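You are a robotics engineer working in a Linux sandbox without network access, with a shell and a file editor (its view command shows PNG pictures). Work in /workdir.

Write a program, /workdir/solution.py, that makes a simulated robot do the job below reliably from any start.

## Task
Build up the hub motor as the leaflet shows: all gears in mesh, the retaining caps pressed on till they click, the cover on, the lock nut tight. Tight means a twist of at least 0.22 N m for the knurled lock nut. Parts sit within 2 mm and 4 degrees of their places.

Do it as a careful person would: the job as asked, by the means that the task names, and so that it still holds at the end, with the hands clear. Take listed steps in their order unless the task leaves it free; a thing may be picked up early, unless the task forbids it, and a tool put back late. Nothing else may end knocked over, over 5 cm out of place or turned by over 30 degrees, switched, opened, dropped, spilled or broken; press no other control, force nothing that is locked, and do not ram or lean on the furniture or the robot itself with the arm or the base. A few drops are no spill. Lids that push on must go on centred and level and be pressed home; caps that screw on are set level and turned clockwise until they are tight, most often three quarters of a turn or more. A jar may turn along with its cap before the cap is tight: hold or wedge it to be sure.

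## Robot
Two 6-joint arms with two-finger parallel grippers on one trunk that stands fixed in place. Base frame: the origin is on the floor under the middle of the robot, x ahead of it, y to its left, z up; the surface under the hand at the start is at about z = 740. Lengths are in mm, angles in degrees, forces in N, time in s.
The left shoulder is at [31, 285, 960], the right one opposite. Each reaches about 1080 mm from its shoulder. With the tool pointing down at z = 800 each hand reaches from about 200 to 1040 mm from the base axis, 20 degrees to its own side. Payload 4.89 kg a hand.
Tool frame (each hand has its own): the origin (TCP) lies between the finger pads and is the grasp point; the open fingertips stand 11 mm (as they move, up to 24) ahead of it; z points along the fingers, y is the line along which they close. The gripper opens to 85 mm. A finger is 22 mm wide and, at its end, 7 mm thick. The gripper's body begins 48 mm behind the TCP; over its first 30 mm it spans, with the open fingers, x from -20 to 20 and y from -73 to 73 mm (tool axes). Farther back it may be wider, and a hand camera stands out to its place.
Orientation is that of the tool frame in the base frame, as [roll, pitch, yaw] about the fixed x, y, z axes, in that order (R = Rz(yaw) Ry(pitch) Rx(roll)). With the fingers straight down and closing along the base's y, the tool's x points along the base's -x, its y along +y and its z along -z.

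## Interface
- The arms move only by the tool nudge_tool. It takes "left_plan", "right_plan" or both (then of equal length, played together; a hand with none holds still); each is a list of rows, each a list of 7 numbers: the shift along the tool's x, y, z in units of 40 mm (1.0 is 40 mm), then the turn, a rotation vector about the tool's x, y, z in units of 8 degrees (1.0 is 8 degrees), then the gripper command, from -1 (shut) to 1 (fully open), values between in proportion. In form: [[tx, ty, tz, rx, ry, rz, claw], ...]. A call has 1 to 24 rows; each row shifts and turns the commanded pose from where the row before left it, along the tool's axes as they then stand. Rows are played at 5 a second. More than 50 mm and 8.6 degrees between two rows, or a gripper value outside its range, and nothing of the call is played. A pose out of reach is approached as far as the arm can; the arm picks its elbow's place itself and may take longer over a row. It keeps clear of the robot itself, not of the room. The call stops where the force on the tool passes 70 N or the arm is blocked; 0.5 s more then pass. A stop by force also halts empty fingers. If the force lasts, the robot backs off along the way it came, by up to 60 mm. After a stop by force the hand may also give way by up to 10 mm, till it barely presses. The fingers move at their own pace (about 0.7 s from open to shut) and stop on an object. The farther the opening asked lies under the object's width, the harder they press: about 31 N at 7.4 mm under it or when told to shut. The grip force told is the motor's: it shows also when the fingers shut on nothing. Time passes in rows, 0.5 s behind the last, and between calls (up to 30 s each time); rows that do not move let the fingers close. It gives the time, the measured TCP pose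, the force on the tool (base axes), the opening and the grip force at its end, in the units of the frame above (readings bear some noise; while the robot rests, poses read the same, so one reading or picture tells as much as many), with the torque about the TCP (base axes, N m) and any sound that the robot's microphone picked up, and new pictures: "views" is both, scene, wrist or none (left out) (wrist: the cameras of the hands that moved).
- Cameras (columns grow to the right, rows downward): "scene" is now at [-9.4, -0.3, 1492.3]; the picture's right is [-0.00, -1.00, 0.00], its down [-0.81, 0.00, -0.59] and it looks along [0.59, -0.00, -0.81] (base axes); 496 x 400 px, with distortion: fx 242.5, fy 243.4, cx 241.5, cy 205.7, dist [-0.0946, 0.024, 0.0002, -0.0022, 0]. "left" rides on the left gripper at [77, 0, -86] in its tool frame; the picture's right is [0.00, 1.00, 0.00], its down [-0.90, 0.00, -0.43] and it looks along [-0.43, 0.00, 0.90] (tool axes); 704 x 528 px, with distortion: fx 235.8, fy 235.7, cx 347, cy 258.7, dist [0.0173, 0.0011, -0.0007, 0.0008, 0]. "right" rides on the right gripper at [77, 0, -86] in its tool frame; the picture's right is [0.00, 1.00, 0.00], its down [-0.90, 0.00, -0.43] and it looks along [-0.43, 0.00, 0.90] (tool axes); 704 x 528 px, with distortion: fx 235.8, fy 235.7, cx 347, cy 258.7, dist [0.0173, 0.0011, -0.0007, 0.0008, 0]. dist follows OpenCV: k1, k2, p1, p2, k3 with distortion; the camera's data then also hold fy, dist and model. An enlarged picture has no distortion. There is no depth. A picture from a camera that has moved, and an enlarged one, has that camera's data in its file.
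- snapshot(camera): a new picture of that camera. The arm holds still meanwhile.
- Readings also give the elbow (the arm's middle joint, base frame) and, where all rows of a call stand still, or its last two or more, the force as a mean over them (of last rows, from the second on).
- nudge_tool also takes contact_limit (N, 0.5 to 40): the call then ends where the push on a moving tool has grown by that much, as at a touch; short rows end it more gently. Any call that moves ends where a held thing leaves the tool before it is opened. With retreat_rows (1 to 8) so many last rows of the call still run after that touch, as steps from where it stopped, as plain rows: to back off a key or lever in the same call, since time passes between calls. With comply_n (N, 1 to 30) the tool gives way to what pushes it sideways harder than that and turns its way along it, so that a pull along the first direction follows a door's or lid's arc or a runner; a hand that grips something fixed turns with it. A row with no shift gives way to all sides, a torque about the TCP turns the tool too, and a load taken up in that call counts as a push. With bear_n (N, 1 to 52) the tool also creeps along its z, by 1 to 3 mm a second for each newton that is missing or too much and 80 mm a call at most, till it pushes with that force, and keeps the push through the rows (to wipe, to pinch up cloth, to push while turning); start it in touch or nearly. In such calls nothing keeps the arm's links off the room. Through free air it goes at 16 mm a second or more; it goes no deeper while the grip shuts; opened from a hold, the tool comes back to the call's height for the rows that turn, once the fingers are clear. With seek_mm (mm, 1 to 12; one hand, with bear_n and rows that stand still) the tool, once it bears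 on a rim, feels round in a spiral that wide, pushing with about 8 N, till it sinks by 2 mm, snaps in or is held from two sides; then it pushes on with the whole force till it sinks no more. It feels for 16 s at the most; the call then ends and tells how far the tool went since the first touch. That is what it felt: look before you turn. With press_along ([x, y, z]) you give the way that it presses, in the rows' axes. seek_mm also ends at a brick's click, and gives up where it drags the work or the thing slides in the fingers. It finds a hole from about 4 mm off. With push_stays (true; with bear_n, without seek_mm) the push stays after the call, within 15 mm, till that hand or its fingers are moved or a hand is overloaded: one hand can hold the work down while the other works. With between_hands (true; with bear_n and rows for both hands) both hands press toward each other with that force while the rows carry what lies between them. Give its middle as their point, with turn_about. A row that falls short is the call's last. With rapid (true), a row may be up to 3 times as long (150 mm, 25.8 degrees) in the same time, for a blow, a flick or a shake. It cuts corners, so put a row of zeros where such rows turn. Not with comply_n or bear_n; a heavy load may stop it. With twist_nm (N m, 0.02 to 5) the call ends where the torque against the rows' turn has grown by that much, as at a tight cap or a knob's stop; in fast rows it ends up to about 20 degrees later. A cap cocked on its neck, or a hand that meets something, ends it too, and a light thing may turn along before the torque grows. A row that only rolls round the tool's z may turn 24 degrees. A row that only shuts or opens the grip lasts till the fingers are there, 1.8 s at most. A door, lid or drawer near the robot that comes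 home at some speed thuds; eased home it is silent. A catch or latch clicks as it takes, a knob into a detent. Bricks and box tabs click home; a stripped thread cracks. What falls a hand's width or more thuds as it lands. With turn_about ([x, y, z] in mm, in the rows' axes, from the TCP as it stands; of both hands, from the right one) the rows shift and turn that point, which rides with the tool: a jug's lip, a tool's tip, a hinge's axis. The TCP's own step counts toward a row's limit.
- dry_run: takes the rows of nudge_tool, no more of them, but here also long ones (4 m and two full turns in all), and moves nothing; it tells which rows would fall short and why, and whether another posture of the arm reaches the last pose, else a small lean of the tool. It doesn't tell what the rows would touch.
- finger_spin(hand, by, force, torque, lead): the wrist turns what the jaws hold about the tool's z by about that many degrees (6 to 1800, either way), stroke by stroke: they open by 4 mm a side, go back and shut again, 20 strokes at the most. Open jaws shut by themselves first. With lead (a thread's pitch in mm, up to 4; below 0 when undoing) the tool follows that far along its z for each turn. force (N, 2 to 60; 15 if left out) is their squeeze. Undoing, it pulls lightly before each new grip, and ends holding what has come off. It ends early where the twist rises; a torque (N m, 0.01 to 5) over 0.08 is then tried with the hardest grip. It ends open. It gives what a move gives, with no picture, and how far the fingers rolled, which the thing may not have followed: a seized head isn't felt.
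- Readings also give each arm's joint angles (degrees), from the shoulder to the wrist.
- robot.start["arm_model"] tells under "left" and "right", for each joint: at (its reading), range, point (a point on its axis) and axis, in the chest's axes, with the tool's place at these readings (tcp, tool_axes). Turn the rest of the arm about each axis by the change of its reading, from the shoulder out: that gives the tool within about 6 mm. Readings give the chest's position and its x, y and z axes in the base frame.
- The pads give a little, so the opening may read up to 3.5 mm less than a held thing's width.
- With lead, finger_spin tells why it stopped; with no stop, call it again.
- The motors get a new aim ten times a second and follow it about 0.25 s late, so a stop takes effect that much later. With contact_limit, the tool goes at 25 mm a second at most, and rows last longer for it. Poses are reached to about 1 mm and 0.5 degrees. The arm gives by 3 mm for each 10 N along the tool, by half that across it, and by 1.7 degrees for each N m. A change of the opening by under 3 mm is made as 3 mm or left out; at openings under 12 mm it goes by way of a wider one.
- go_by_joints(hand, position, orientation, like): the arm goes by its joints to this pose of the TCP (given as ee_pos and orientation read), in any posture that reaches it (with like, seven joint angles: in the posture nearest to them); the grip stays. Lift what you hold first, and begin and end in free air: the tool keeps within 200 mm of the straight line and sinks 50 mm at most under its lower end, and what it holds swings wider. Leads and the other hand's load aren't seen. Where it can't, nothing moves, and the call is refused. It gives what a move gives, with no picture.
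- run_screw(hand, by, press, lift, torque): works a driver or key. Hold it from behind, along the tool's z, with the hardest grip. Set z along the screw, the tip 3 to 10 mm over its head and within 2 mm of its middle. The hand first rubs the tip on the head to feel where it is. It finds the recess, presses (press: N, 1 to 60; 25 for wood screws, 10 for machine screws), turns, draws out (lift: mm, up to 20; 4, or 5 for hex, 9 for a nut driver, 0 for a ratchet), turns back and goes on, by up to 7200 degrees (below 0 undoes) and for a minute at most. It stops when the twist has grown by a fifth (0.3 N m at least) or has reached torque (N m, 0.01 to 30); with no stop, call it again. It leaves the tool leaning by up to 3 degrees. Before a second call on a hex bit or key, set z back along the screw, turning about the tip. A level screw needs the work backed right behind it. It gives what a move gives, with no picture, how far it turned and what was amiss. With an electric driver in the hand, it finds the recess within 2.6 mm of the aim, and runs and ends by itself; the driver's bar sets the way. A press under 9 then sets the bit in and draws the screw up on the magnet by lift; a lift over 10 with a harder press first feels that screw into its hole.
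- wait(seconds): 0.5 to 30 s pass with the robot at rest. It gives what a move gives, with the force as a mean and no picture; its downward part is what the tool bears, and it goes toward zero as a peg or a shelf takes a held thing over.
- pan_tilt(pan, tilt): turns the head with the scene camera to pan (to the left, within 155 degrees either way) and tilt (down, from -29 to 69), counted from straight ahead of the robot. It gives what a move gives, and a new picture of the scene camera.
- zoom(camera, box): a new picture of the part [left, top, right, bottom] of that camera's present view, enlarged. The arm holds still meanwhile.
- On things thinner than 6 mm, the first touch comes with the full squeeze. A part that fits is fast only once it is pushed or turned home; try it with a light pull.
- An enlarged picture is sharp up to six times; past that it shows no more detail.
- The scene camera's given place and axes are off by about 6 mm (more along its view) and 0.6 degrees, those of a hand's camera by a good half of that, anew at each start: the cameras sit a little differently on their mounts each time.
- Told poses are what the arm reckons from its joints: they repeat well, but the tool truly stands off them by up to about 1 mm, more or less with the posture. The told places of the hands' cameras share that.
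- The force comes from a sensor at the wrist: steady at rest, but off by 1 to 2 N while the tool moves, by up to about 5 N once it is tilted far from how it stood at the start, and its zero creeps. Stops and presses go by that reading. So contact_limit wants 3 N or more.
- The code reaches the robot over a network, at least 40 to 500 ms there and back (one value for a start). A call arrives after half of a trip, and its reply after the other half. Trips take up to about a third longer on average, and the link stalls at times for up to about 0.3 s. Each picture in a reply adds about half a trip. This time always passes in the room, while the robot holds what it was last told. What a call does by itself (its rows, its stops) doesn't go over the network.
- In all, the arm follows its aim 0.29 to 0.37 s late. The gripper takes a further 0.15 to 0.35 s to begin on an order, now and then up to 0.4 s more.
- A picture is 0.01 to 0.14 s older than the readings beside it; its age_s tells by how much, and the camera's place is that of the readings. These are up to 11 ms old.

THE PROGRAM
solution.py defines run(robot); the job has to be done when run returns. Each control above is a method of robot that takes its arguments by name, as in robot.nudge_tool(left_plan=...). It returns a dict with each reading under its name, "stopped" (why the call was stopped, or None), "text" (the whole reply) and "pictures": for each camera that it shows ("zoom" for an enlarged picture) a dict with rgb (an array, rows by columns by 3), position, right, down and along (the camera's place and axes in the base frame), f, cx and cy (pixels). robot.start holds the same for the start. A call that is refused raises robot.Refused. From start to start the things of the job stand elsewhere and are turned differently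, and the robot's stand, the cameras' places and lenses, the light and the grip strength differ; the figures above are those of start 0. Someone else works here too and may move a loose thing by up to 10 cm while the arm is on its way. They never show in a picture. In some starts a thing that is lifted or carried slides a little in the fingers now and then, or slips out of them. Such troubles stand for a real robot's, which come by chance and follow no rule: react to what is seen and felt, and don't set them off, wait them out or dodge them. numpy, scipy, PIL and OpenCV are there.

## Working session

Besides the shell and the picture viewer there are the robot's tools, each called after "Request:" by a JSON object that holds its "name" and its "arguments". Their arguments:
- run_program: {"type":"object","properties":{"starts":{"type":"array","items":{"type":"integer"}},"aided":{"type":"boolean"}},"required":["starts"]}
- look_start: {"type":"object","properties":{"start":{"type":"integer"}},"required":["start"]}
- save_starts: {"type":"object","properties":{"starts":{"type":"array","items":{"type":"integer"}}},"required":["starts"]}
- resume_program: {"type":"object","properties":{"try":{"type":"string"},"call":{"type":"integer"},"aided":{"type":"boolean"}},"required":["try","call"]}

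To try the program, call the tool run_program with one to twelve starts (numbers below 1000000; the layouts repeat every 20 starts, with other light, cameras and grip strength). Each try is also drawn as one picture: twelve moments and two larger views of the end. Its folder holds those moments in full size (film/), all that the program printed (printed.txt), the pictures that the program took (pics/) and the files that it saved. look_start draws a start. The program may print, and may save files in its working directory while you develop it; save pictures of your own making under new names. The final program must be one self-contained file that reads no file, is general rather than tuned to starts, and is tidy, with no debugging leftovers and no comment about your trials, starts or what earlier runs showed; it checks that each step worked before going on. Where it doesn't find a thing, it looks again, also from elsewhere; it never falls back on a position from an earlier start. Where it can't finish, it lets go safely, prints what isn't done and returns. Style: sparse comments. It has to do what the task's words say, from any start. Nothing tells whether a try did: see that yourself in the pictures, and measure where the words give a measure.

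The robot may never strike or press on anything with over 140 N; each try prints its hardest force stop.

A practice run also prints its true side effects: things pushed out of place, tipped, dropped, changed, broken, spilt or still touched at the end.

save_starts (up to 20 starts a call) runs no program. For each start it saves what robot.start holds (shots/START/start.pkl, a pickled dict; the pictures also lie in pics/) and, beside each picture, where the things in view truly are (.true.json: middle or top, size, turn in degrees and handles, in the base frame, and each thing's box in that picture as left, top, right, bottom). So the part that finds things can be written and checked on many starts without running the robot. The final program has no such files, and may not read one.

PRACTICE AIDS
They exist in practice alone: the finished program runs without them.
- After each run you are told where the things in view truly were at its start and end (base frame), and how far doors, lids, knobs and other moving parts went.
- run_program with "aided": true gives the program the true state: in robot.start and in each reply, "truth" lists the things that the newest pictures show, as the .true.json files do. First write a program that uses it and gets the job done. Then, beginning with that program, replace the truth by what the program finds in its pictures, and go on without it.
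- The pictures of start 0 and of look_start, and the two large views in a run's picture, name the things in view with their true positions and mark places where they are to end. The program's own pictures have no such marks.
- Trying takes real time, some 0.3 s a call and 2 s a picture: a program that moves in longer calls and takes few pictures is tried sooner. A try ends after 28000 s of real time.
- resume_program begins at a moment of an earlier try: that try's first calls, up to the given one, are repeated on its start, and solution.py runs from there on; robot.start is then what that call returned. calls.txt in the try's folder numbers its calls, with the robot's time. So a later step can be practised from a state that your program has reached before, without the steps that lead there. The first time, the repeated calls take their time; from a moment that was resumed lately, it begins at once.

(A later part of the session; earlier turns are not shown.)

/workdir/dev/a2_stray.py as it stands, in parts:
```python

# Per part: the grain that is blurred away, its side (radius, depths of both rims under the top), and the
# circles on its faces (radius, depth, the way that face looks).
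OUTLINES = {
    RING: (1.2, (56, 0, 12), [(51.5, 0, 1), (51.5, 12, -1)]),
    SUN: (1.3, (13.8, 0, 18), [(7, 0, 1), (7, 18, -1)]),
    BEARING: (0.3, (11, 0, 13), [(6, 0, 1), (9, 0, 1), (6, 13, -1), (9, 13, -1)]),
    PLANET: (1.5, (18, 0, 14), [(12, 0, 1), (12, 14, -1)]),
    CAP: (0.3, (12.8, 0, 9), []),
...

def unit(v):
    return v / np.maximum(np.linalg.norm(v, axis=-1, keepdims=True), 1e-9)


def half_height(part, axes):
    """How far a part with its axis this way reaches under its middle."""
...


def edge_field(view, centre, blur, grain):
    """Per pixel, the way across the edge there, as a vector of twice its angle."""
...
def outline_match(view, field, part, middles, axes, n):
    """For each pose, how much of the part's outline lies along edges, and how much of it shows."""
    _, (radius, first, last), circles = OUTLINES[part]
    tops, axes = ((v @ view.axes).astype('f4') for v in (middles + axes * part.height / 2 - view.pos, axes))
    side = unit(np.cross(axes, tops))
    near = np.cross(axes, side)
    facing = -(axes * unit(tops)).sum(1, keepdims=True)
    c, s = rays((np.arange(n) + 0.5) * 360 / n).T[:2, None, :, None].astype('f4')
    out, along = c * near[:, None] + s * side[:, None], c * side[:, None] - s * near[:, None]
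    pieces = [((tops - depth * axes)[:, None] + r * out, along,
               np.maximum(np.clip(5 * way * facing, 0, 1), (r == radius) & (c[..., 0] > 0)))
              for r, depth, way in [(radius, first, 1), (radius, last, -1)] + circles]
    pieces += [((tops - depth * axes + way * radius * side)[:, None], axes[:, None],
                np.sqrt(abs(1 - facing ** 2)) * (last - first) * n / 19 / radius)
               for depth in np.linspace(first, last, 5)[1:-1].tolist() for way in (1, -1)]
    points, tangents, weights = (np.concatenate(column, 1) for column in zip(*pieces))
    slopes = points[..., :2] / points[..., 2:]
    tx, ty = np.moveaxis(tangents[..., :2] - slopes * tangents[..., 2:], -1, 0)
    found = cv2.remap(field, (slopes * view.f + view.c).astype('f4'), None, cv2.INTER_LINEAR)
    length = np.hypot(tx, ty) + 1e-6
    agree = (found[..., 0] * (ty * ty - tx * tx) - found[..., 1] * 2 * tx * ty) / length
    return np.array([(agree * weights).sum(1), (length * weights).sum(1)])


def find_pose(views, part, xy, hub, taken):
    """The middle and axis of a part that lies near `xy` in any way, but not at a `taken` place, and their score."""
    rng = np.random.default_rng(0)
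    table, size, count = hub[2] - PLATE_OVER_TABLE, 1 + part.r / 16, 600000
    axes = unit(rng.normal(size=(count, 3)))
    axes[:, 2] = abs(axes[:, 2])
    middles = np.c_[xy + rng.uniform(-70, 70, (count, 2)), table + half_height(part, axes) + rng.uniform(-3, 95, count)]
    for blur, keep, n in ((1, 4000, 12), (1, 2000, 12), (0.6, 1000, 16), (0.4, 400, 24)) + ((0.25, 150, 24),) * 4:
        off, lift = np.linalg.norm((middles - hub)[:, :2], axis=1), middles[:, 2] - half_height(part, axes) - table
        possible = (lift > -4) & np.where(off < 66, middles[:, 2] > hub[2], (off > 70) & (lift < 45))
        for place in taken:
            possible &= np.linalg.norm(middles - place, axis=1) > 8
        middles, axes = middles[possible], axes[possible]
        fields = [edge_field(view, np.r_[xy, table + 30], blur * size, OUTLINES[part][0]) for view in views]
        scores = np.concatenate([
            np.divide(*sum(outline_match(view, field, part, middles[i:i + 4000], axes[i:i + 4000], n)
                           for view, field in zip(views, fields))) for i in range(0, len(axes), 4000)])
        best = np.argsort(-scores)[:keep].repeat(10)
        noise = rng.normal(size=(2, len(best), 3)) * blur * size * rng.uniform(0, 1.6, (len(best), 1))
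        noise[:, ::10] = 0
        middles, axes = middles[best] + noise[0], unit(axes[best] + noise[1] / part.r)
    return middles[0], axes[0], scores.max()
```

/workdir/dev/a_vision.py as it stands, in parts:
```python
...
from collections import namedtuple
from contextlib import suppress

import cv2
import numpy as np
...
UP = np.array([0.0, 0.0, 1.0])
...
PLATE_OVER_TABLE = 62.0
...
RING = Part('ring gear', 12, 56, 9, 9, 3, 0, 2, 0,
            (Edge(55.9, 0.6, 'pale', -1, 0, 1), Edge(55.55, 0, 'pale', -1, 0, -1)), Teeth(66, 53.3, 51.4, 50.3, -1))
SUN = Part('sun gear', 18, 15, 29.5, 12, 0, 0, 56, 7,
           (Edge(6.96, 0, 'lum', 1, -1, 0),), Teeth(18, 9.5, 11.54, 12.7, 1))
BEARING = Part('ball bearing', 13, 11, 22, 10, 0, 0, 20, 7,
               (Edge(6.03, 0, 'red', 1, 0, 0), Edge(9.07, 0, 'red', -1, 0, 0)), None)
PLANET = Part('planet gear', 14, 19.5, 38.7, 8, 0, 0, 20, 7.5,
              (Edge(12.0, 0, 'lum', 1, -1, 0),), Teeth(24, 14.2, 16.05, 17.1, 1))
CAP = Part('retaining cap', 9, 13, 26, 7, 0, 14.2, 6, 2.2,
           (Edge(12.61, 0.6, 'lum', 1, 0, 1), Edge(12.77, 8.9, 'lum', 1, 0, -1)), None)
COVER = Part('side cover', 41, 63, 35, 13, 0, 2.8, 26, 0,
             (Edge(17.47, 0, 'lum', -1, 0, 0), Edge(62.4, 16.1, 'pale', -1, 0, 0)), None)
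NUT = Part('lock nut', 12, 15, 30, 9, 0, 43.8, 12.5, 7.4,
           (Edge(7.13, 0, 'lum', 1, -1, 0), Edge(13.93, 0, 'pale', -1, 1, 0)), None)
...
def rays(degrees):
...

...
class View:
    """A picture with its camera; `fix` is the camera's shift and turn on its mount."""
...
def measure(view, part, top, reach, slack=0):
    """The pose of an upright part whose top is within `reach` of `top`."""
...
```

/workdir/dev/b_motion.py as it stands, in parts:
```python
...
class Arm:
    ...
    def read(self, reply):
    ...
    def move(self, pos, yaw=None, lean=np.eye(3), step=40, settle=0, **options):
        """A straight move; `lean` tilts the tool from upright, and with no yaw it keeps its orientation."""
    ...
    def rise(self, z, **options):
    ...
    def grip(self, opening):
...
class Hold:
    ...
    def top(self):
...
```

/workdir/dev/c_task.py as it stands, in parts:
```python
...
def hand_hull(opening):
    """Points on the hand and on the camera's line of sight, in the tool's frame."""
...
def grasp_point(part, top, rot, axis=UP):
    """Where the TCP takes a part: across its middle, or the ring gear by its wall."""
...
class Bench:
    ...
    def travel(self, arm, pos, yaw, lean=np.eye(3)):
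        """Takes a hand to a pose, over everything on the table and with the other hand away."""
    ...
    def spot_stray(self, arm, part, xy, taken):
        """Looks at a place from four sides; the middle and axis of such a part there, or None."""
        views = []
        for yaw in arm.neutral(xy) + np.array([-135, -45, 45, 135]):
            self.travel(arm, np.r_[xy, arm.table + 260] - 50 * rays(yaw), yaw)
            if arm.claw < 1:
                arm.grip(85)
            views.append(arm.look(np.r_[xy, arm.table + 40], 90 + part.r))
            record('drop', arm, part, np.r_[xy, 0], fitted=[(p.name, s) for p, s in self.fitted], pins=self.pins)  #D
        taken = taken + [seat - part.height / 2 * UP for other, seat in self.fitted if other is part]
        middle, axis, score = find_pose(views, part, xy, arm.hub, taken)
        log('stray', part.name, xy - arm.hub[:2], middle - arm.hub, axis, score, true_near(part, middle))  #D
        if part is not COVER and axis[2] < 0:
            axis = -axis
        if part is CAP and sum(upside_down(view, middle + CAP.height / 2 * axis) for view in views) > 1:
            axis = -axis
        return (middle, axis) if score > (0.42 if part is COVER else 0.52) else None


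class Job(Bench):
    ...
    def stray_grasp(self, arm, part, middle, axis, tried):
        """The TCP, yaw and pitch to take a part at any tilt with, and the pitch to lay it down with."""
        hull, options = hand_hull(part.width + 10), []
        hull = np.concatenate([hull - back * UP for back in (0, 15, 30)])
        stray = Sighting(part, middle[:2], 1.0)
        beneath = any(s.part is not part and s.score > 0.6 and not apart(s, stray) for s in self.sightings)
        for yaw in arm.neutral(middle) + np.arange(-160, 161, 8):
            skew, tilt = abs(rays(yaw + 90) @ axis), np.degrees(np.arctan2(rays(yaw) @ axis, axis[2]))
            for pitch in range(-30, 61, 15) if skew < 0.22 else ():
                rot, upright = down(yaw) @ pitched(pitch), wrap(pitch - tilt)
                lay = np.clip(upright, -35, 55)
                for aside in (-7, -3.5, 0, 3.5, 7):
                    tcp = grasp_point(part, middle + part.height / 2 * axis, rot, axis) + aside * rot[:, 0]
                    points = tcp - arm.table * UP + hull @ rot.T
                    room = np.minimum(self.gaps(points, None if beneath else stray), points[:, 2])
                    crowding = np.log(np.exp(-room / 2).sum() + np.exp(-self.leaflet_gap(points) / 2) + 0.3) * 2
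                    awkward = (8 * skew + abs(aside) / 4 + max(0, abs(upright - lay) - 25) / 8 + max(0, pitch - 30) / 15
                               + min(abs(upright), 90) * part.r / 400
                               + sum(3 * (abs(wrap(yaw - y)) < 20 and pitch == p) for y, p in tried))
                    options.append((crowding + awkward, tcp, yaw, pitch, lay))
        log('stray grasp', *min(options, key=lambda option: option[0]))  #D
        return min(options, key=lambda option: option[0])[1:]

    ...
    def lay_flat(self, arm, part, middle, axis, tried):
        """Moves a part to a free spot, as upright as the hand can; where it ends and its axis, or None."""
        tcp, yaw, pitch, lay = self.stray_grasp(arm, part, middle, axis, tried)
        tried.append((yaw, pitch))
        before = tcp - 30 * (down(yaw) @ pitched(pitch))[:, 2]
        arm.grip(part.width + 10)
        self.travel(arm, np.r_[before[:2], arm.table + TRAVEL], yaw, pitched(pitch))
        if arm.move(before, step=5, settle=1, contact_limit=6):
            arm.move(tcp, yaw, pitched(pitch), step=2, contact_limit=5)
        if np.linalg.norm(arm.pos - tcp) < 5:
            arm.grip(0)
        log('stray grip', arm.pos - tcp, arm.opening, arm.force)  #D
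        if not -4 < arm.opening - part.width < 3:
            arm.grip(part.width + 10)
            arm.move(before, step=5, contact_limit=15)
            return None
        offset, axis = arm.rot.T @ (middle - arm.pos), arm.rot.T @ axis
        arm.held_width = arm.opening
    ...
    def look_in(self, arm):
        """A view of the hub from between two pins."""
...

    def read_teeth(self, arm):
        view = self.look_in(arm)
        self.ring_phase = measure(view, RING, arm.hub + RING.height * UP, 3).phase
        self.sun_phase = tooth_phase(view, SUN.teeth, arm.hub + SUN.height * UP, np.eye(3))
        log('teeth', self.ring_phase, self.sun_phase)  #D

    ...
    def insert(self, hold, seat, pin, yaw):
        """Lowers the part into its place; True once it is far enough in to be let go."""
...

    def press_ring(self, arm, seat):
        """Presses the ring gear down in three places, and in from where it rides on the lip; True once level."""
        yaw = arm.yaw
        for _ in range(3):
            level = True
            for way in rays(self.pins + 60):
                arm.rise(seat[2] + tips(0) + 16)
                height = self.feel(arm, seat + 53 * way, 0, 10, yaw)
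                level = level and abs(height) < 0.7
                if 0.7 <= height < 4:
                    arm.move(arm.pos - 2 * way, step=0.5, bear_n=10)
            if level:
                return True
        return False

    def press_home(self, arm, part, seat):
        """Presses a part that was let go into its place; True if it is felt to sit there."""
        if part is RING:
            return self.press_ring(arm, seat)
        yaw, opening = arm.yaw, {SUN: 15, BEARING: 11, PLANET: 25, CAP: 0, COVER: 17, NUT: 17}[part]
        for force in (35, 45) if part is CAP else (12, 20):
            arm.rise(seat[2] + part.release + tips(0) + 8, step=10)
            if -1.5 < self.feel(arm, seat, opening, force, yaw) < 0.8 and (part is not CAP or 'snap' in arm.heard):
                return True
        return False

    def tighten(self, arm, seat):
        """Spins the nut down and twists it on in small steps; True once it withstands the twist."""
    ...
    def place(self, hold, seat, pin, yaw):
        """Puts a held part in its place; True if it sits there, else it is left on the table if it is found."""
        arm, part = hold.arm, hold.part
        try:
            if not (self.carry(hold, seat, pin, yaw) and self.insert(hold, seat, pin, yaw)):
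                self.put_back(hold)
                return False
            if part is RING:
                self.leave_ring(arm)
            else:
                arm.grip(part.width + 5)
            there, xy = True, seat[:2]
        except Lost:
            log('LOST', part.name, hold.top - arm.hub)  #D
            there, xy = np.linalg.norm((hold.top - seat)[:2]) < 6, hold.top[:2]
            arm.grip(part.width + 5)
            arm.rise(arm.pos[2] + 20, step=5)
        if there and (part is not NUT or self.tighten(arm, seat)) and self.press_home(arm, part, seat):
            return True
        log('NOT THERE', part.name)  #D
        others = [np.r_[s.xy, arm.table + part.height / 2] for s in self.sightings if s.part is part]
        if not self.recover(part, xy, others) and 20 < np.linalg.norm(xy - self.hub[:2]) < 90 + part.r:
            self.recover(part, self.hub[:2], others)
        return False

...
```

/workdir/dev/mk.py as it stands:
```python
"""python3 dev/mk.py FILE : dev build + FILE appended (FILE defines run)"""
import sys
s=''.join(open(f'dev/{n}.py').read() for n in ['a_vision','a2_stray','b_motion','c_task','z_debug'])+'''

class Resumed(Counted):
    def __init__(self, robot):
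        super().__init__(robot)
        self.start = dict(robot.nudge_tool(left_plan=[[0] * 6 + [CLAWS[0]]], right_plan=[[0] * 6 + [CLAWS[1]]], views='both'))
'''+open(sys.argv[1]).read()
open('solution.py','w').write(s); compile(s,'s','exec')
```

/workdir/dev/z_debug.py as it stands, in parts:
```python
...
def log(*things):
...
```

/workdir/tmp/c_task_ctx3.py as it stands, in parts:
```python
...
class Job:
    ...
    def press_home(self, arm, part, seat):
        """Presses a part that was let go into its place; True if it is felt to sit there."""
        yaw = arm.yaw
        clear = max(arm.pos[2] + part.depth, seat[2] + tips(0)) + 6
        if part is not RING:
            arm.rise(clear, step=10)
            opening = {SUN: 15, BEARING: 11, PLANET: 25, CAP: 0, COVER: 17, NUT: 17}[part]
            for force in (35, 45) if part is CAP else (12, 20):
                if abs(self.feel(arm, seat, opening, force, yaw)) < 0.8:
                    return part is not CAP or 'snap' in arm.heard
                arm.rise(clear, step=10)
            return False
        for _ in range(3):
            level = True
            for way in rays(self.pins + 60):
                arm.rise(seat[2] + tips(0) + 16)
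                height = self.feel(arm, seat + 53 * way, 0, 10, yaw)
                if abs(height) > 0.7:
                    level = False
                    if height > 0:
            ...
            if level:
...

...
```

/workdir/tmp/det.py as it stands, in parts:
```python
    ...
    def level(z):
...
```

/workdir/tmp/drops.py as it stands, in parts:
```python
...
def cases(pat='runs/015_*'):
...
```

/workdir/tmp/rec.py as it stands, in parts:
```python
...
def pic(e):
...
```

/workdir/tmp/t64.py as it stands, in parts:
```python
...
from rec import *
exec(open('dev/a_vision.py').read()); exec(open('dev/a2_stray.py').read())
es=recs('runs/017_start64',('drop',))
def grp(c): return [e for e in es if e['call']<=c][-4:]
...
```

View /workdir/tmp/a.png

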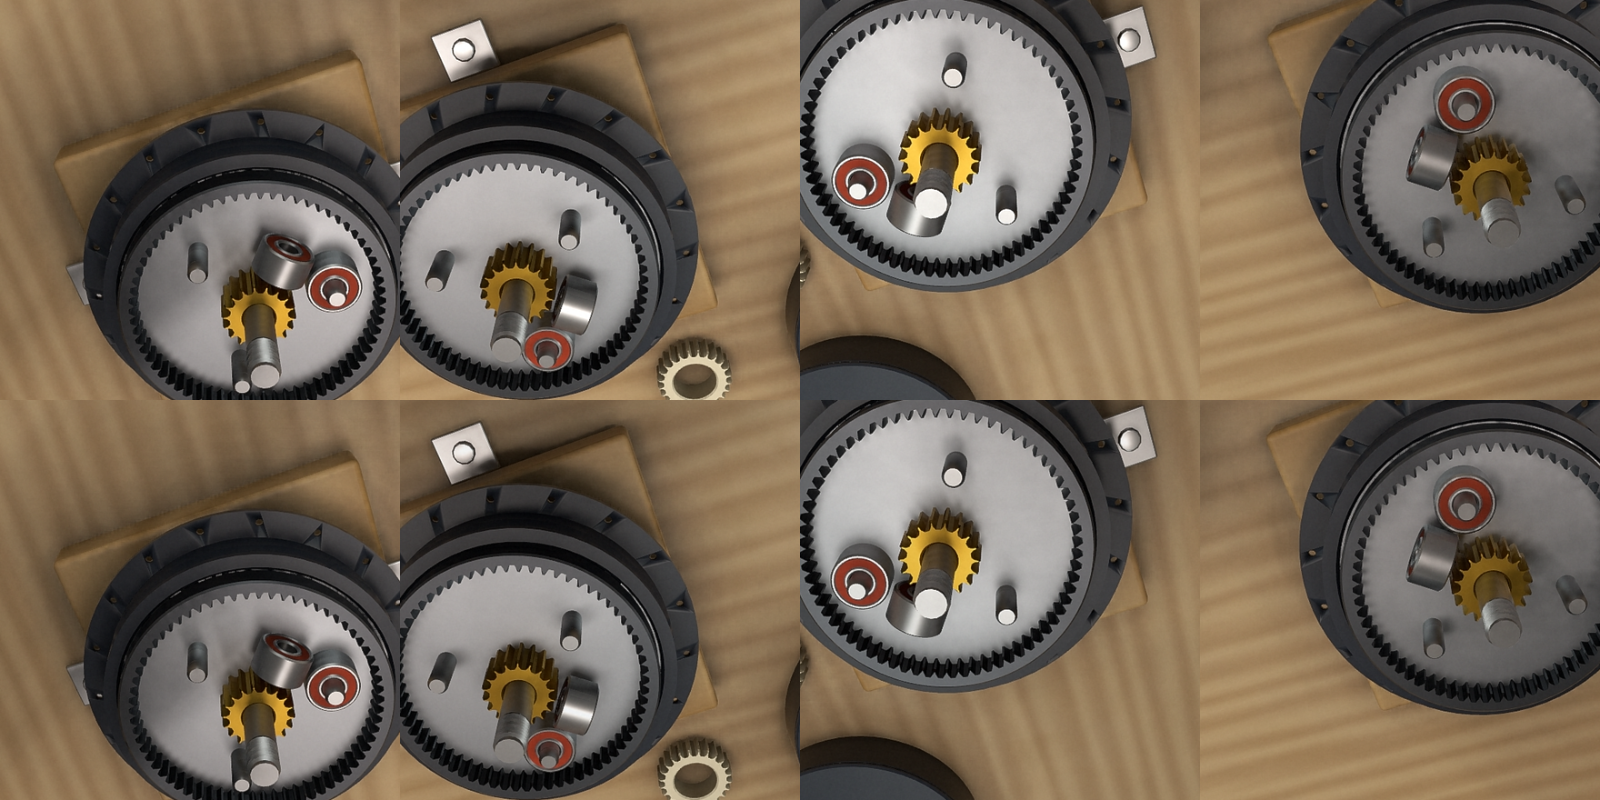

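```bash
cd /workdir && cp dev/a2_stray.py tmp/a2_ctx4.py && cp dev/c_task.py tmp/c_task_ctx4.py && python3 - <<'E'
s=open('dev/a2_stray.py').read()
i=s.index('def find_pose')
s=s[:i]+'''def find_pose(views, part, xy, hub, taken):
    """The middle and axis of a part that lies near `xy` in any way, but not at a `taken` place, and their score."""
    def narrow(middles, axes, stages):
        for blur, keep, n in stages:
            off, lift = np.linalg.norm((middles - hub)[:, :2], axis=1), middles[:, 2] - half_height(part, axes) - table
            possible = (lift > -4) & np.where(off < 66, middles[:, 2] > hub[2], (off > 70) & (lift < 45))
            for place in taken:
                possible &= np.linalg.norm(middles - place, axis=1) > 8
            middles, axes = middles[possible], axes[possible]
            fields = [edge_field(view, np.r_[xy, table + 30], blur * size, OUTLINES[part][0]) for view in views]
            scores = np.concatenate([
                np.divide(*sum(outline_match(view, field, part, middles[i:i + 4000], axes[i:i + 4000], n)
                               for view, field in zip(views, fields))) for i in range(0, len(axes), 4000)])
            best = np.argsort(-scores)[:keep].repeat(10)
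            noise = rng.normal(size=(2, len(best), 3)) * blur * size * rng.uniform(0, 1.6, (len(best), 1))
            noise[:, ::10] = 0
            middles, axes = middles[best] + noise[0], unit(axes[best] + noise[1] / part.r)
        return middles[0], axes[0], scores.max()

    rng = np.random.default_rng(0)
    table, size, count = hub[2] - PLATE_OVER_TABLE, 1 + part.r / 16, 600000
    stages = [(1, 4000, 12), (1, 2000, 12), (0.6, 1000, 16), (0.4, 400, 24)] + [(0.25, 150, 24)] * 4
    places, axes = xy + rng.uniform(-70, 70, (count, 2)), unit(rng.normal(size=(count, 3)))
    axes[:, 2] = abs(axes[:, 2])
    anyhow = narrow(np.c_[places, table + half_height(part, axes) + rng.uniform(-3, 95, count)], axes, stages)
    places, axes = places[::4], unit(axes[::4] * [1, 1, 0])
    ground = np.where(np.linalg.norm(places - hub[:2], axis=1) < 66, hub[2], table)
    on_rim = narrow(np.c_[places, ground + part.r], axes, stages[2:])
    return max(anyhow, on_rim, key=lambda found: found[2])
'''
open('dev/a2_stray.py','w').write(s)
E
cat >> tmp/t64.py <<'E'
for c in (275,292,301,371,380,389,398):
    g=grp(c); views=[View(pic(x),x['fix']) for x in g]; hub=g[0]['hub']
    taken=[np.array(s)-6.5*UP for n,s in g[0]['fitted'] if 'bearing' in n]
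    t0=time.time(); m,a,s=find_pose(views,BEARING,g[0]['top'][:2],hub,taken); print(c,m-hub,a,s,time.time()-t0)
E
OMP_NUM_THREADS=1 python3 tmp/t64.py | tail -7; OMP_NUM_THREADS=1 python3 tmp/t_search.py all
```

```text
275 [16.12 17.33 11.09] [ 0.62  0.79 -0.01] 0.5218621 13.984859943389893
292 [16.22 17.34 10.82] [ 0.61  0.79 -0.01] 0.5069378 13.9026620388031
301 [16.11 17.04 10.7 ] [-0.63 -0.78  0.01] 0.49515113 12.106241703033447
371 [15.99 17.53 10.58] [-0.64 -0.77  0.01] 0.49150884 11.87255573272705
380 [33.31  1.27 14.22] [-0.03 -0.5   0.87] 0.38352266 13.459859132766724
389 [-19.32 -46.1    1.55] [ 0.44  0.9  -0.06] 0.32805294 12.755175113677979
398 [-19.55  25.59   1.92] [0.48 0.08 0.87] 0.39072374 12.953231811523438
 0 sun gear     err 0.5 tilt 88/90 s 0.75  10s               |  1 ball bea HUB err 1.2 tilt 12/13 s 0.75  13s              
 2 ball bea     err 1.0 tilt 11/13 s 0.76 other 14s          |  3 ball bea     err 0.7 tilt 3/0 s 0.69  14s                
 4 planet g     err 2.2 tilt 89/90 s 0.64  10s               |  5 planet g     err 1.0 tilt 10/180 s 0.86  10s             
 6 retainin HUB err 1.8 tilt 23/22 s 0.57  7s                |  7 retainin     err 2.3 tilt 7/0 s 0.78  7s                 
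 8 retainin HUB err 1.5 tilt 24/22 s 0.58 other 7s           |  9 ring gea     err 1.2 tilt 6/173 s 0.81  11s              
10 sun gear     err 3.2 tilt 89/90 s 0.71  10s               | 11 ball bea HUB err 0.4 tilt 2/180 s 0.68  13s              
12 ball bea HUB err 0.6 tilt 2/180 s 0.69 other 13s          | 13 ball bea     err 1.9 tilt 64/63 s 0.65  14s              
14 ball bea HUB err 2.4 tilt 54/126 s 0.64  14s              | 15 ball bea HUB err 2.0 tilt 1/0 s 0.76  12s                
16 planet g     err 1.0 tilt 15/0 s 0.87  11s                | 17 planet g     err 1.3 tilt 7/180 s 0.78  11s              
18 planet g     err 3.1 tilt 2/180 s 0.86  11s               | 19 retainin HUB err 1.8 tilt 8/3 s 0.58  7s                 
20 ball bea HUB err 0.8 tilt 90/90 s 0.66  14s               | 21 ball bea HUB err 0.9 tilt 90/90 s 0.66 other 13s         
22 ball bea     err 1.4 tilt 2/180 s 0.77  14s               | 23 planet g     err 1.4 tilt 8/0 s 0.85  11s                
24 planet g     err 1.9 tilt 12/180 s 0.85  11s              | 25 planet g     err 2.0 tilt 87/90 s 0.71 other 11s         
26 retainin     err 0.4 tilt 2/180 s 0.76  7s                | 27 retainin     err 1.7 tilt 1/180 s 0.82  7s               
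28 retainin HUB err 1.7 tilt 6/0 s 0.58  6s                  | 29 side cov HUB err 0.4 tilt 39/40 s 0.54  13s              
30 retainin     err 1.7 tilt 3/0 s 0.76  7s                  | 31 retainin     err 0.6 tilt 8/0 s 0.83  7s                 
32 retainin     err 0.9 tilt 2/180 s 0.80  7s                | 33 side cov     err 0.3 tilt 46/47 s 0.52  9s               
34 lock nut     err 103.8 tilt 31/90 s 0.50  9s BAD         
```

```bash
cd /workdir && cat > tmp/t_false.py <<'E'
import sys,time
sys.path.insert(0,'tmp')
from drops import *
import os
exec(open('dev/a_vision.py').read()); exec(open('dev/a2_stray.py').read())
C=cases('runs/015_*')
def one(job):
    cv2.setNumThreads(1)
    i,pi=job; part=list(OUTLINES)[pi]
    c=C[i]; e=c[0]; hub=e['hub']
    views=[View(pic(x),x['fix']) for x in c]
    PARTS={p.name:p for p in OUTLINES}
    seats=[hub+(PARTS[n].seat+PARTS[n].height/2)*UP+(0 if a is None else 31.5*rays(a)) for n,a in e['fitted'] if n==part.name]
    truths=[x for y in c for x in y['truth'] or []]
    seats+=[np.array(x['centre']) for x in truths if part.name in x['name']]
    m,a,s=find_pose(views,part,e['top'][:2],hub,seats)
    tt=min(truths,key=lambda x:np.linalg.norm(x['centre']-m))
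    return part.name,f"{s:.2f}:{tt['name'].split()[0][:4]}{np.linalg.norm(m-tt['centre']):.0f}"
from multiprocessing import Pool
jobs=[(i,p) for p in range(7) for i in (1,3,6,7,11,15,17,19,23,28,29,34)]
with Pool(2) as p: out=p.map(one,jobs)
for n in dict(out): print(n,' '.join(sorted([o for m,o in out if m==n],reverse=True)))
E
OMP_NUM_THREADS=1 python3 tmp/t_false.py; cat > tmp/s34.py <<'E'
import sys
sys.path.insert(0,'tmp')
from drops import *
C=cases('runs/015_*'); c=C[34]; print(c[0]['true_one'],c[0]['top'])
cv2.imwrite('tmp/a.png',np.hstack([cv2.resize(cv2.imread(e['file'])[44:484,132:572],(400,400)) for e in c]))
E
python3 tmp/s34.py
```

```text
ring gear 0.67:ring9 0.67:ball26 0.65:ring9 0.65:ring9 0.62:ball52 0.60:ring9 0.60:ring10 0.48:ball56 0.36:sun11 0.35:side7 0.29:ball66 0.23:plan64
sun gear 0.70:plan5 0.69:ball6 0.69:ball4 0.64:plan3 0.57:side12 0.56:ball6 0.54:plan4 0.54:ball7 0.54:ball6 0.51:reta3 0.51:ball6 0.45:reta4
ball bearing 0.46:plan9 0.45:plan8 0.45:plan8 0.43:plan8 0.43:ball8 0.42:ball8 0.42:ball32 0.40:ball8 0.37:ball28 0.36:plan1 0.36:ball8 0.33:reta22
planet gear 0.73:plan8 0.68:plan8 0.66:ball8 0.63:plan9 0.58:reta2 0.57:side13 0.57:reta2 0.53:sun2 0.51:reta2 0.48:ball6 0.44:sun72 0.43:ball40
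retaining cap 0.50:plan7 0.49:plan6 0.47:ball4 0.45:plan3 0.45:plan2 0.45:ball3 0.44:ball4 0.41:reta8 0.40:ball7 0.39:reta8 0.39:reta8 0.36:plan5
side cover 0.29:ball14 0.27:side8 0.27:ball15 0.26:ball13 0.26:ball12 0.26:ball11 0.24:ring7 0.24:ball24 0.21:plan22 0.20:ball53 0.20:ball44 0.12:plan92
lock nut 0.63:plan4 0.61:plan4 0.61:plan4 0.58:plan6 0.56:sun3 0.56:side14 0.52:ball1 0.51:ball4 0.50:plan7 0.49:ball60 0.49:ball3 0.47:ball31
{'name': 'knurled lock nut', 'centre': [553.0, 53.0, 755.0], 'size': [30.0, 30.0, 12.0], 'yaw': 151.0, 'tilt': 90, 'foot_top_z': [740.0, 770.0]} [570.28  46.41   0.  ]
```

View /workdir/tmp/a.png

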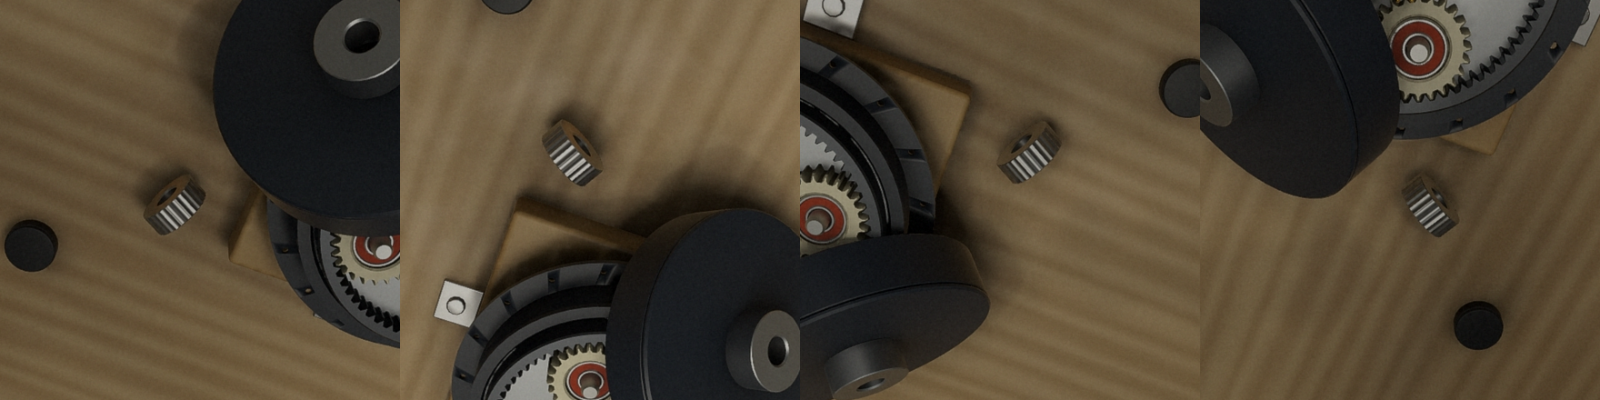

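```bash
cd /workdir && cat >> tmp/s34.py <<'E'
exec(open('dev/a_vision.py').read()); exec(open('dev/a2_stray.py').read())
e=c[0]; hub=e['hub']; views=[View(pic(x),x['fix']) for x in c]
for grain in (1.0,0.6,1.5,2):
    OUTLINES[NUT]=(grain,)+OUTLINES[NUT][1:]
    m,a,s=find_pose(views,NUT,np.array([553,53.])+40*(np.array([553,53.])-hub[:2])/np.linalg.norm(np.array([553,53.])-hub[:2]),hub,[]); print(grain,m,a,s)
E
python3 tmp/s34.py
```

```text
{'name': 'knurled lock nut', 'centre': [553.0, 53.0, 755.0], 'size': [30.0, 30.0, 12.0], 'yaw': 151.0, 'tilt': 90, 'foot_top_z': [740.0, 770.0]} [570.28  46.41   0.  ]
1.0 [552.9   53.64 756.34] [-0.48 -0.88  0.02] 0.50157213
0.6 [552.87  53.97 756.13] [-0.48 -0.88  0.01] 0.4561913
1.5 [552.38  52.04 757.67] [-0.46 -0.87  0.18] 0.5809921
2 [503.31 111.65 747.79] [ 0.3  -0.23  0.93] 0.63341385
```

```bash
cd /workdir && python3 - <<'E'
s=open('dev/a2_stray.py').read()
a=s.index('# Per part'); b=s.index('def unit')
s=s[:a]+'''# What a part at any tilt is told by: the grain that is blurred away, the least score that counts, its side (radius,
# depths of both rims under the top) and the circles on its faces (radius, depth, the way that face looks).
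Outline = namedtuple('Outline', 'grain least side circles')
OUTLINES = {
    RING: Outline(1.2, 0.52, (56, 0, 12), [(51.5, 0, 1), (51.5, 12, -1)]),
    SUN: Outline(1.3, 0.55, (13.8, 0, 18), [(7, 0, 1), (7, 18, -1)]),
    BEARING: Outline(0.3, 0.46, (11, 0, 13), [(6, 0, 1), (9, 0, 1), (6, 13, -1), (9, 13, -1)]),
    PLANET: Outline(1.5, 0.55, (18, 0, 14), [(12, 0, 1), (12, 14, -1)]),
    CAP: Outline(0.3, 0.5, (12.8, 0, 9), []),
    COVER: Outline(0.3, 0.38, (62.5, 16, 41), [(17.5, 0, 1), (7, 0, 1)]),
    NUT: Outline(1.0, 0.45, (14.6, 0, 12), [(7.1, 0, 1), (7.1, 12, -1)]),
}


'''+s[b:]
s=s.replace("    _, (radius, first, last), circles = OUTLINES[part]\n","    (radius, first, last), circles = OUTLINES[part].side, OUTLINES[part].circles\n")
s=s.replace("OUTLINES[part][0])","OUTLINES[part].grain)")
open('dev/a2_stray.py','w').write(s)

s=open('dev/c_task.py').read()
def rep(a,b,n=1):
    global s
    assert s.count(a)>=1,a
    assert n is None or s.count(a)==n,(a,s.count(a))
    s=s.replace(a,b)
rep("if score > (0.42 if part is COVER else 0.52) else None","if score > OUTLINES[part].least else None")
rep("hull, options = hand_hull(part.width + 10), []","hull, options = hand_hull(part.width + 7), []")
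rep("""                for aside in (-7, -3.5, 0, 3.5, 7):
                    tcp = grasp_point(part, middle + part.height / 2 * axis, rot, axis) + aside * rot[:, 0]
""","""                for aside, short in product((-7, -3.5, 0, 3.5, 7), range(0, part.depth - 3, 3)):
                    tcp = grasp_point(part, middle + part.height / 2 * axis, rot, axis) + rot @ [aside, 0, -short]
""")
rep("""awkward = (8 * skew + abs(aside) / 4 + max(0, abs(upright - lay) - 25) / 8 + max(0, pitch - 30) / 15
                               + min(abs(upright), 90) * part.r / 400
""","""awkward = (8 * skew + abs(aside) / 4 + short / 2 + max(0, abs(upright - lay) - 25) / 8
                               + max(0, pitch - 30) / 15 + min(abs(upright), 90) * part.r / 400
""")
rep("""        arm.grip(part.width + 10)
        self.travel(arm, np.r_[before[:2]""","""        arm.grip(part.width + 7)
        self.travel(arm, np.r_[before[:2]""")
rep("np.linalg.norm(arm.pos - tcp) < 5:","np.linalg.norm(arm.pos - tcp) < 7:")
rep("""            arm.grip(part.width + 10)
            arm.move(before""","""            arm.grip(part.width + 7)
            arm.move(before""")
rep("""                arm.grip(part.width + 10)
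                return None""","""                arm.grip(part.width + 7)
                return None""")
rep('''    def read_teeth(self, arm):''','''    def seen_at(self, arm, part, top):
        """Whether the part shows upright in the hub, with its top at this point."""
        pose = measure(self.look_in(arm), part, top, 3)
        log('inspect', part.name, pose.top - top, pose.support)  #D
        return pose.support > 0.25 and np.linalg.norm(pose.top - top) < 2

    def read_teeth(self, arm):''')
rep('''    def press_ring(self, arm, seat):
        """Presses the ring gear down in three places, and in from where it rides on the lip; True once level."""
        yaw = arm.yaw
''','''    def press_ring(self, arm, seat, yaw):
        """Presses the ring gear down in three places, and in from where it rides on the lip; True once level."""
''')
rep("def press_home(self, arm, part, seat):","def press_home(self, arm, part, seat, yaw):")
rep("return self.press_ring(arm, seat)","return self.press_ring(arm, seat, yaw)")
rep("yaw, opening = arm.yaw, {SUN","opening = {SUN")
rep('''            there, xy = True, seat[:2]
        except Lost:
            log('LOST', part.name, hold.top - arm.hub)  #D
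            there, xy = np.linalg.norm((hold.top - seat)[:2]) < 6, hold.top[:2]
            arm.grip(part.width + 5)
            arm.rise(arm.pos[2] + 20, step=5)
        if there and (part is not NUT or self.tighten(arm, seat)) and self.press_home(arm, part, seat):
            return True
''','''            there, xy = True, seat[:2]
        except Lost:
            log('LOST', part.name, hold.top - arm.hub)  #D
            xy = hold.top[:2]
            arm.grip(part.width + 5)
            arm.rise(arm.pos[2] + 20, step=5)
            there = (np.linalg.norm(xy - seat[:2]) < 15
                     and self.seen_at(arm, part, seat + part.release * (part in (CAP, NUT)) * UP))
        if (there and (part is not NUT or self.tighten(arm, seat))
                and self.press_home(arm, part, seat, yaw) and self.seen_at(arm, part, seat)):
            return True
''')
open('dev/c_task.py','w').write(s)
s=open('dev/a_vision.py').read()
rep("from contextlib import suppress\n","from contextlib import suppress\nfrom itertools import product\n")
open('dev/a_vision.py','w').write(s)
E
grep -n "yaw" dev/c_task.py | sed -n 1,200p | grep -n "turn_near\|wrap(pin" 
```

```text
36:400:        ring = yaw + wrap(pin - (66 * (pin - self.ring_phase) / 360 + 0.5) * 15 - hold.phase - yaw, 15)
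57:530:        yaw = self.pins[0] + 30 * (part is RING) if pin is None else wrap(pin, 180)
```

```bash
cd /workdir && python3 dev/mk.py dev/x_faults.py
```

```text
(no output)
```

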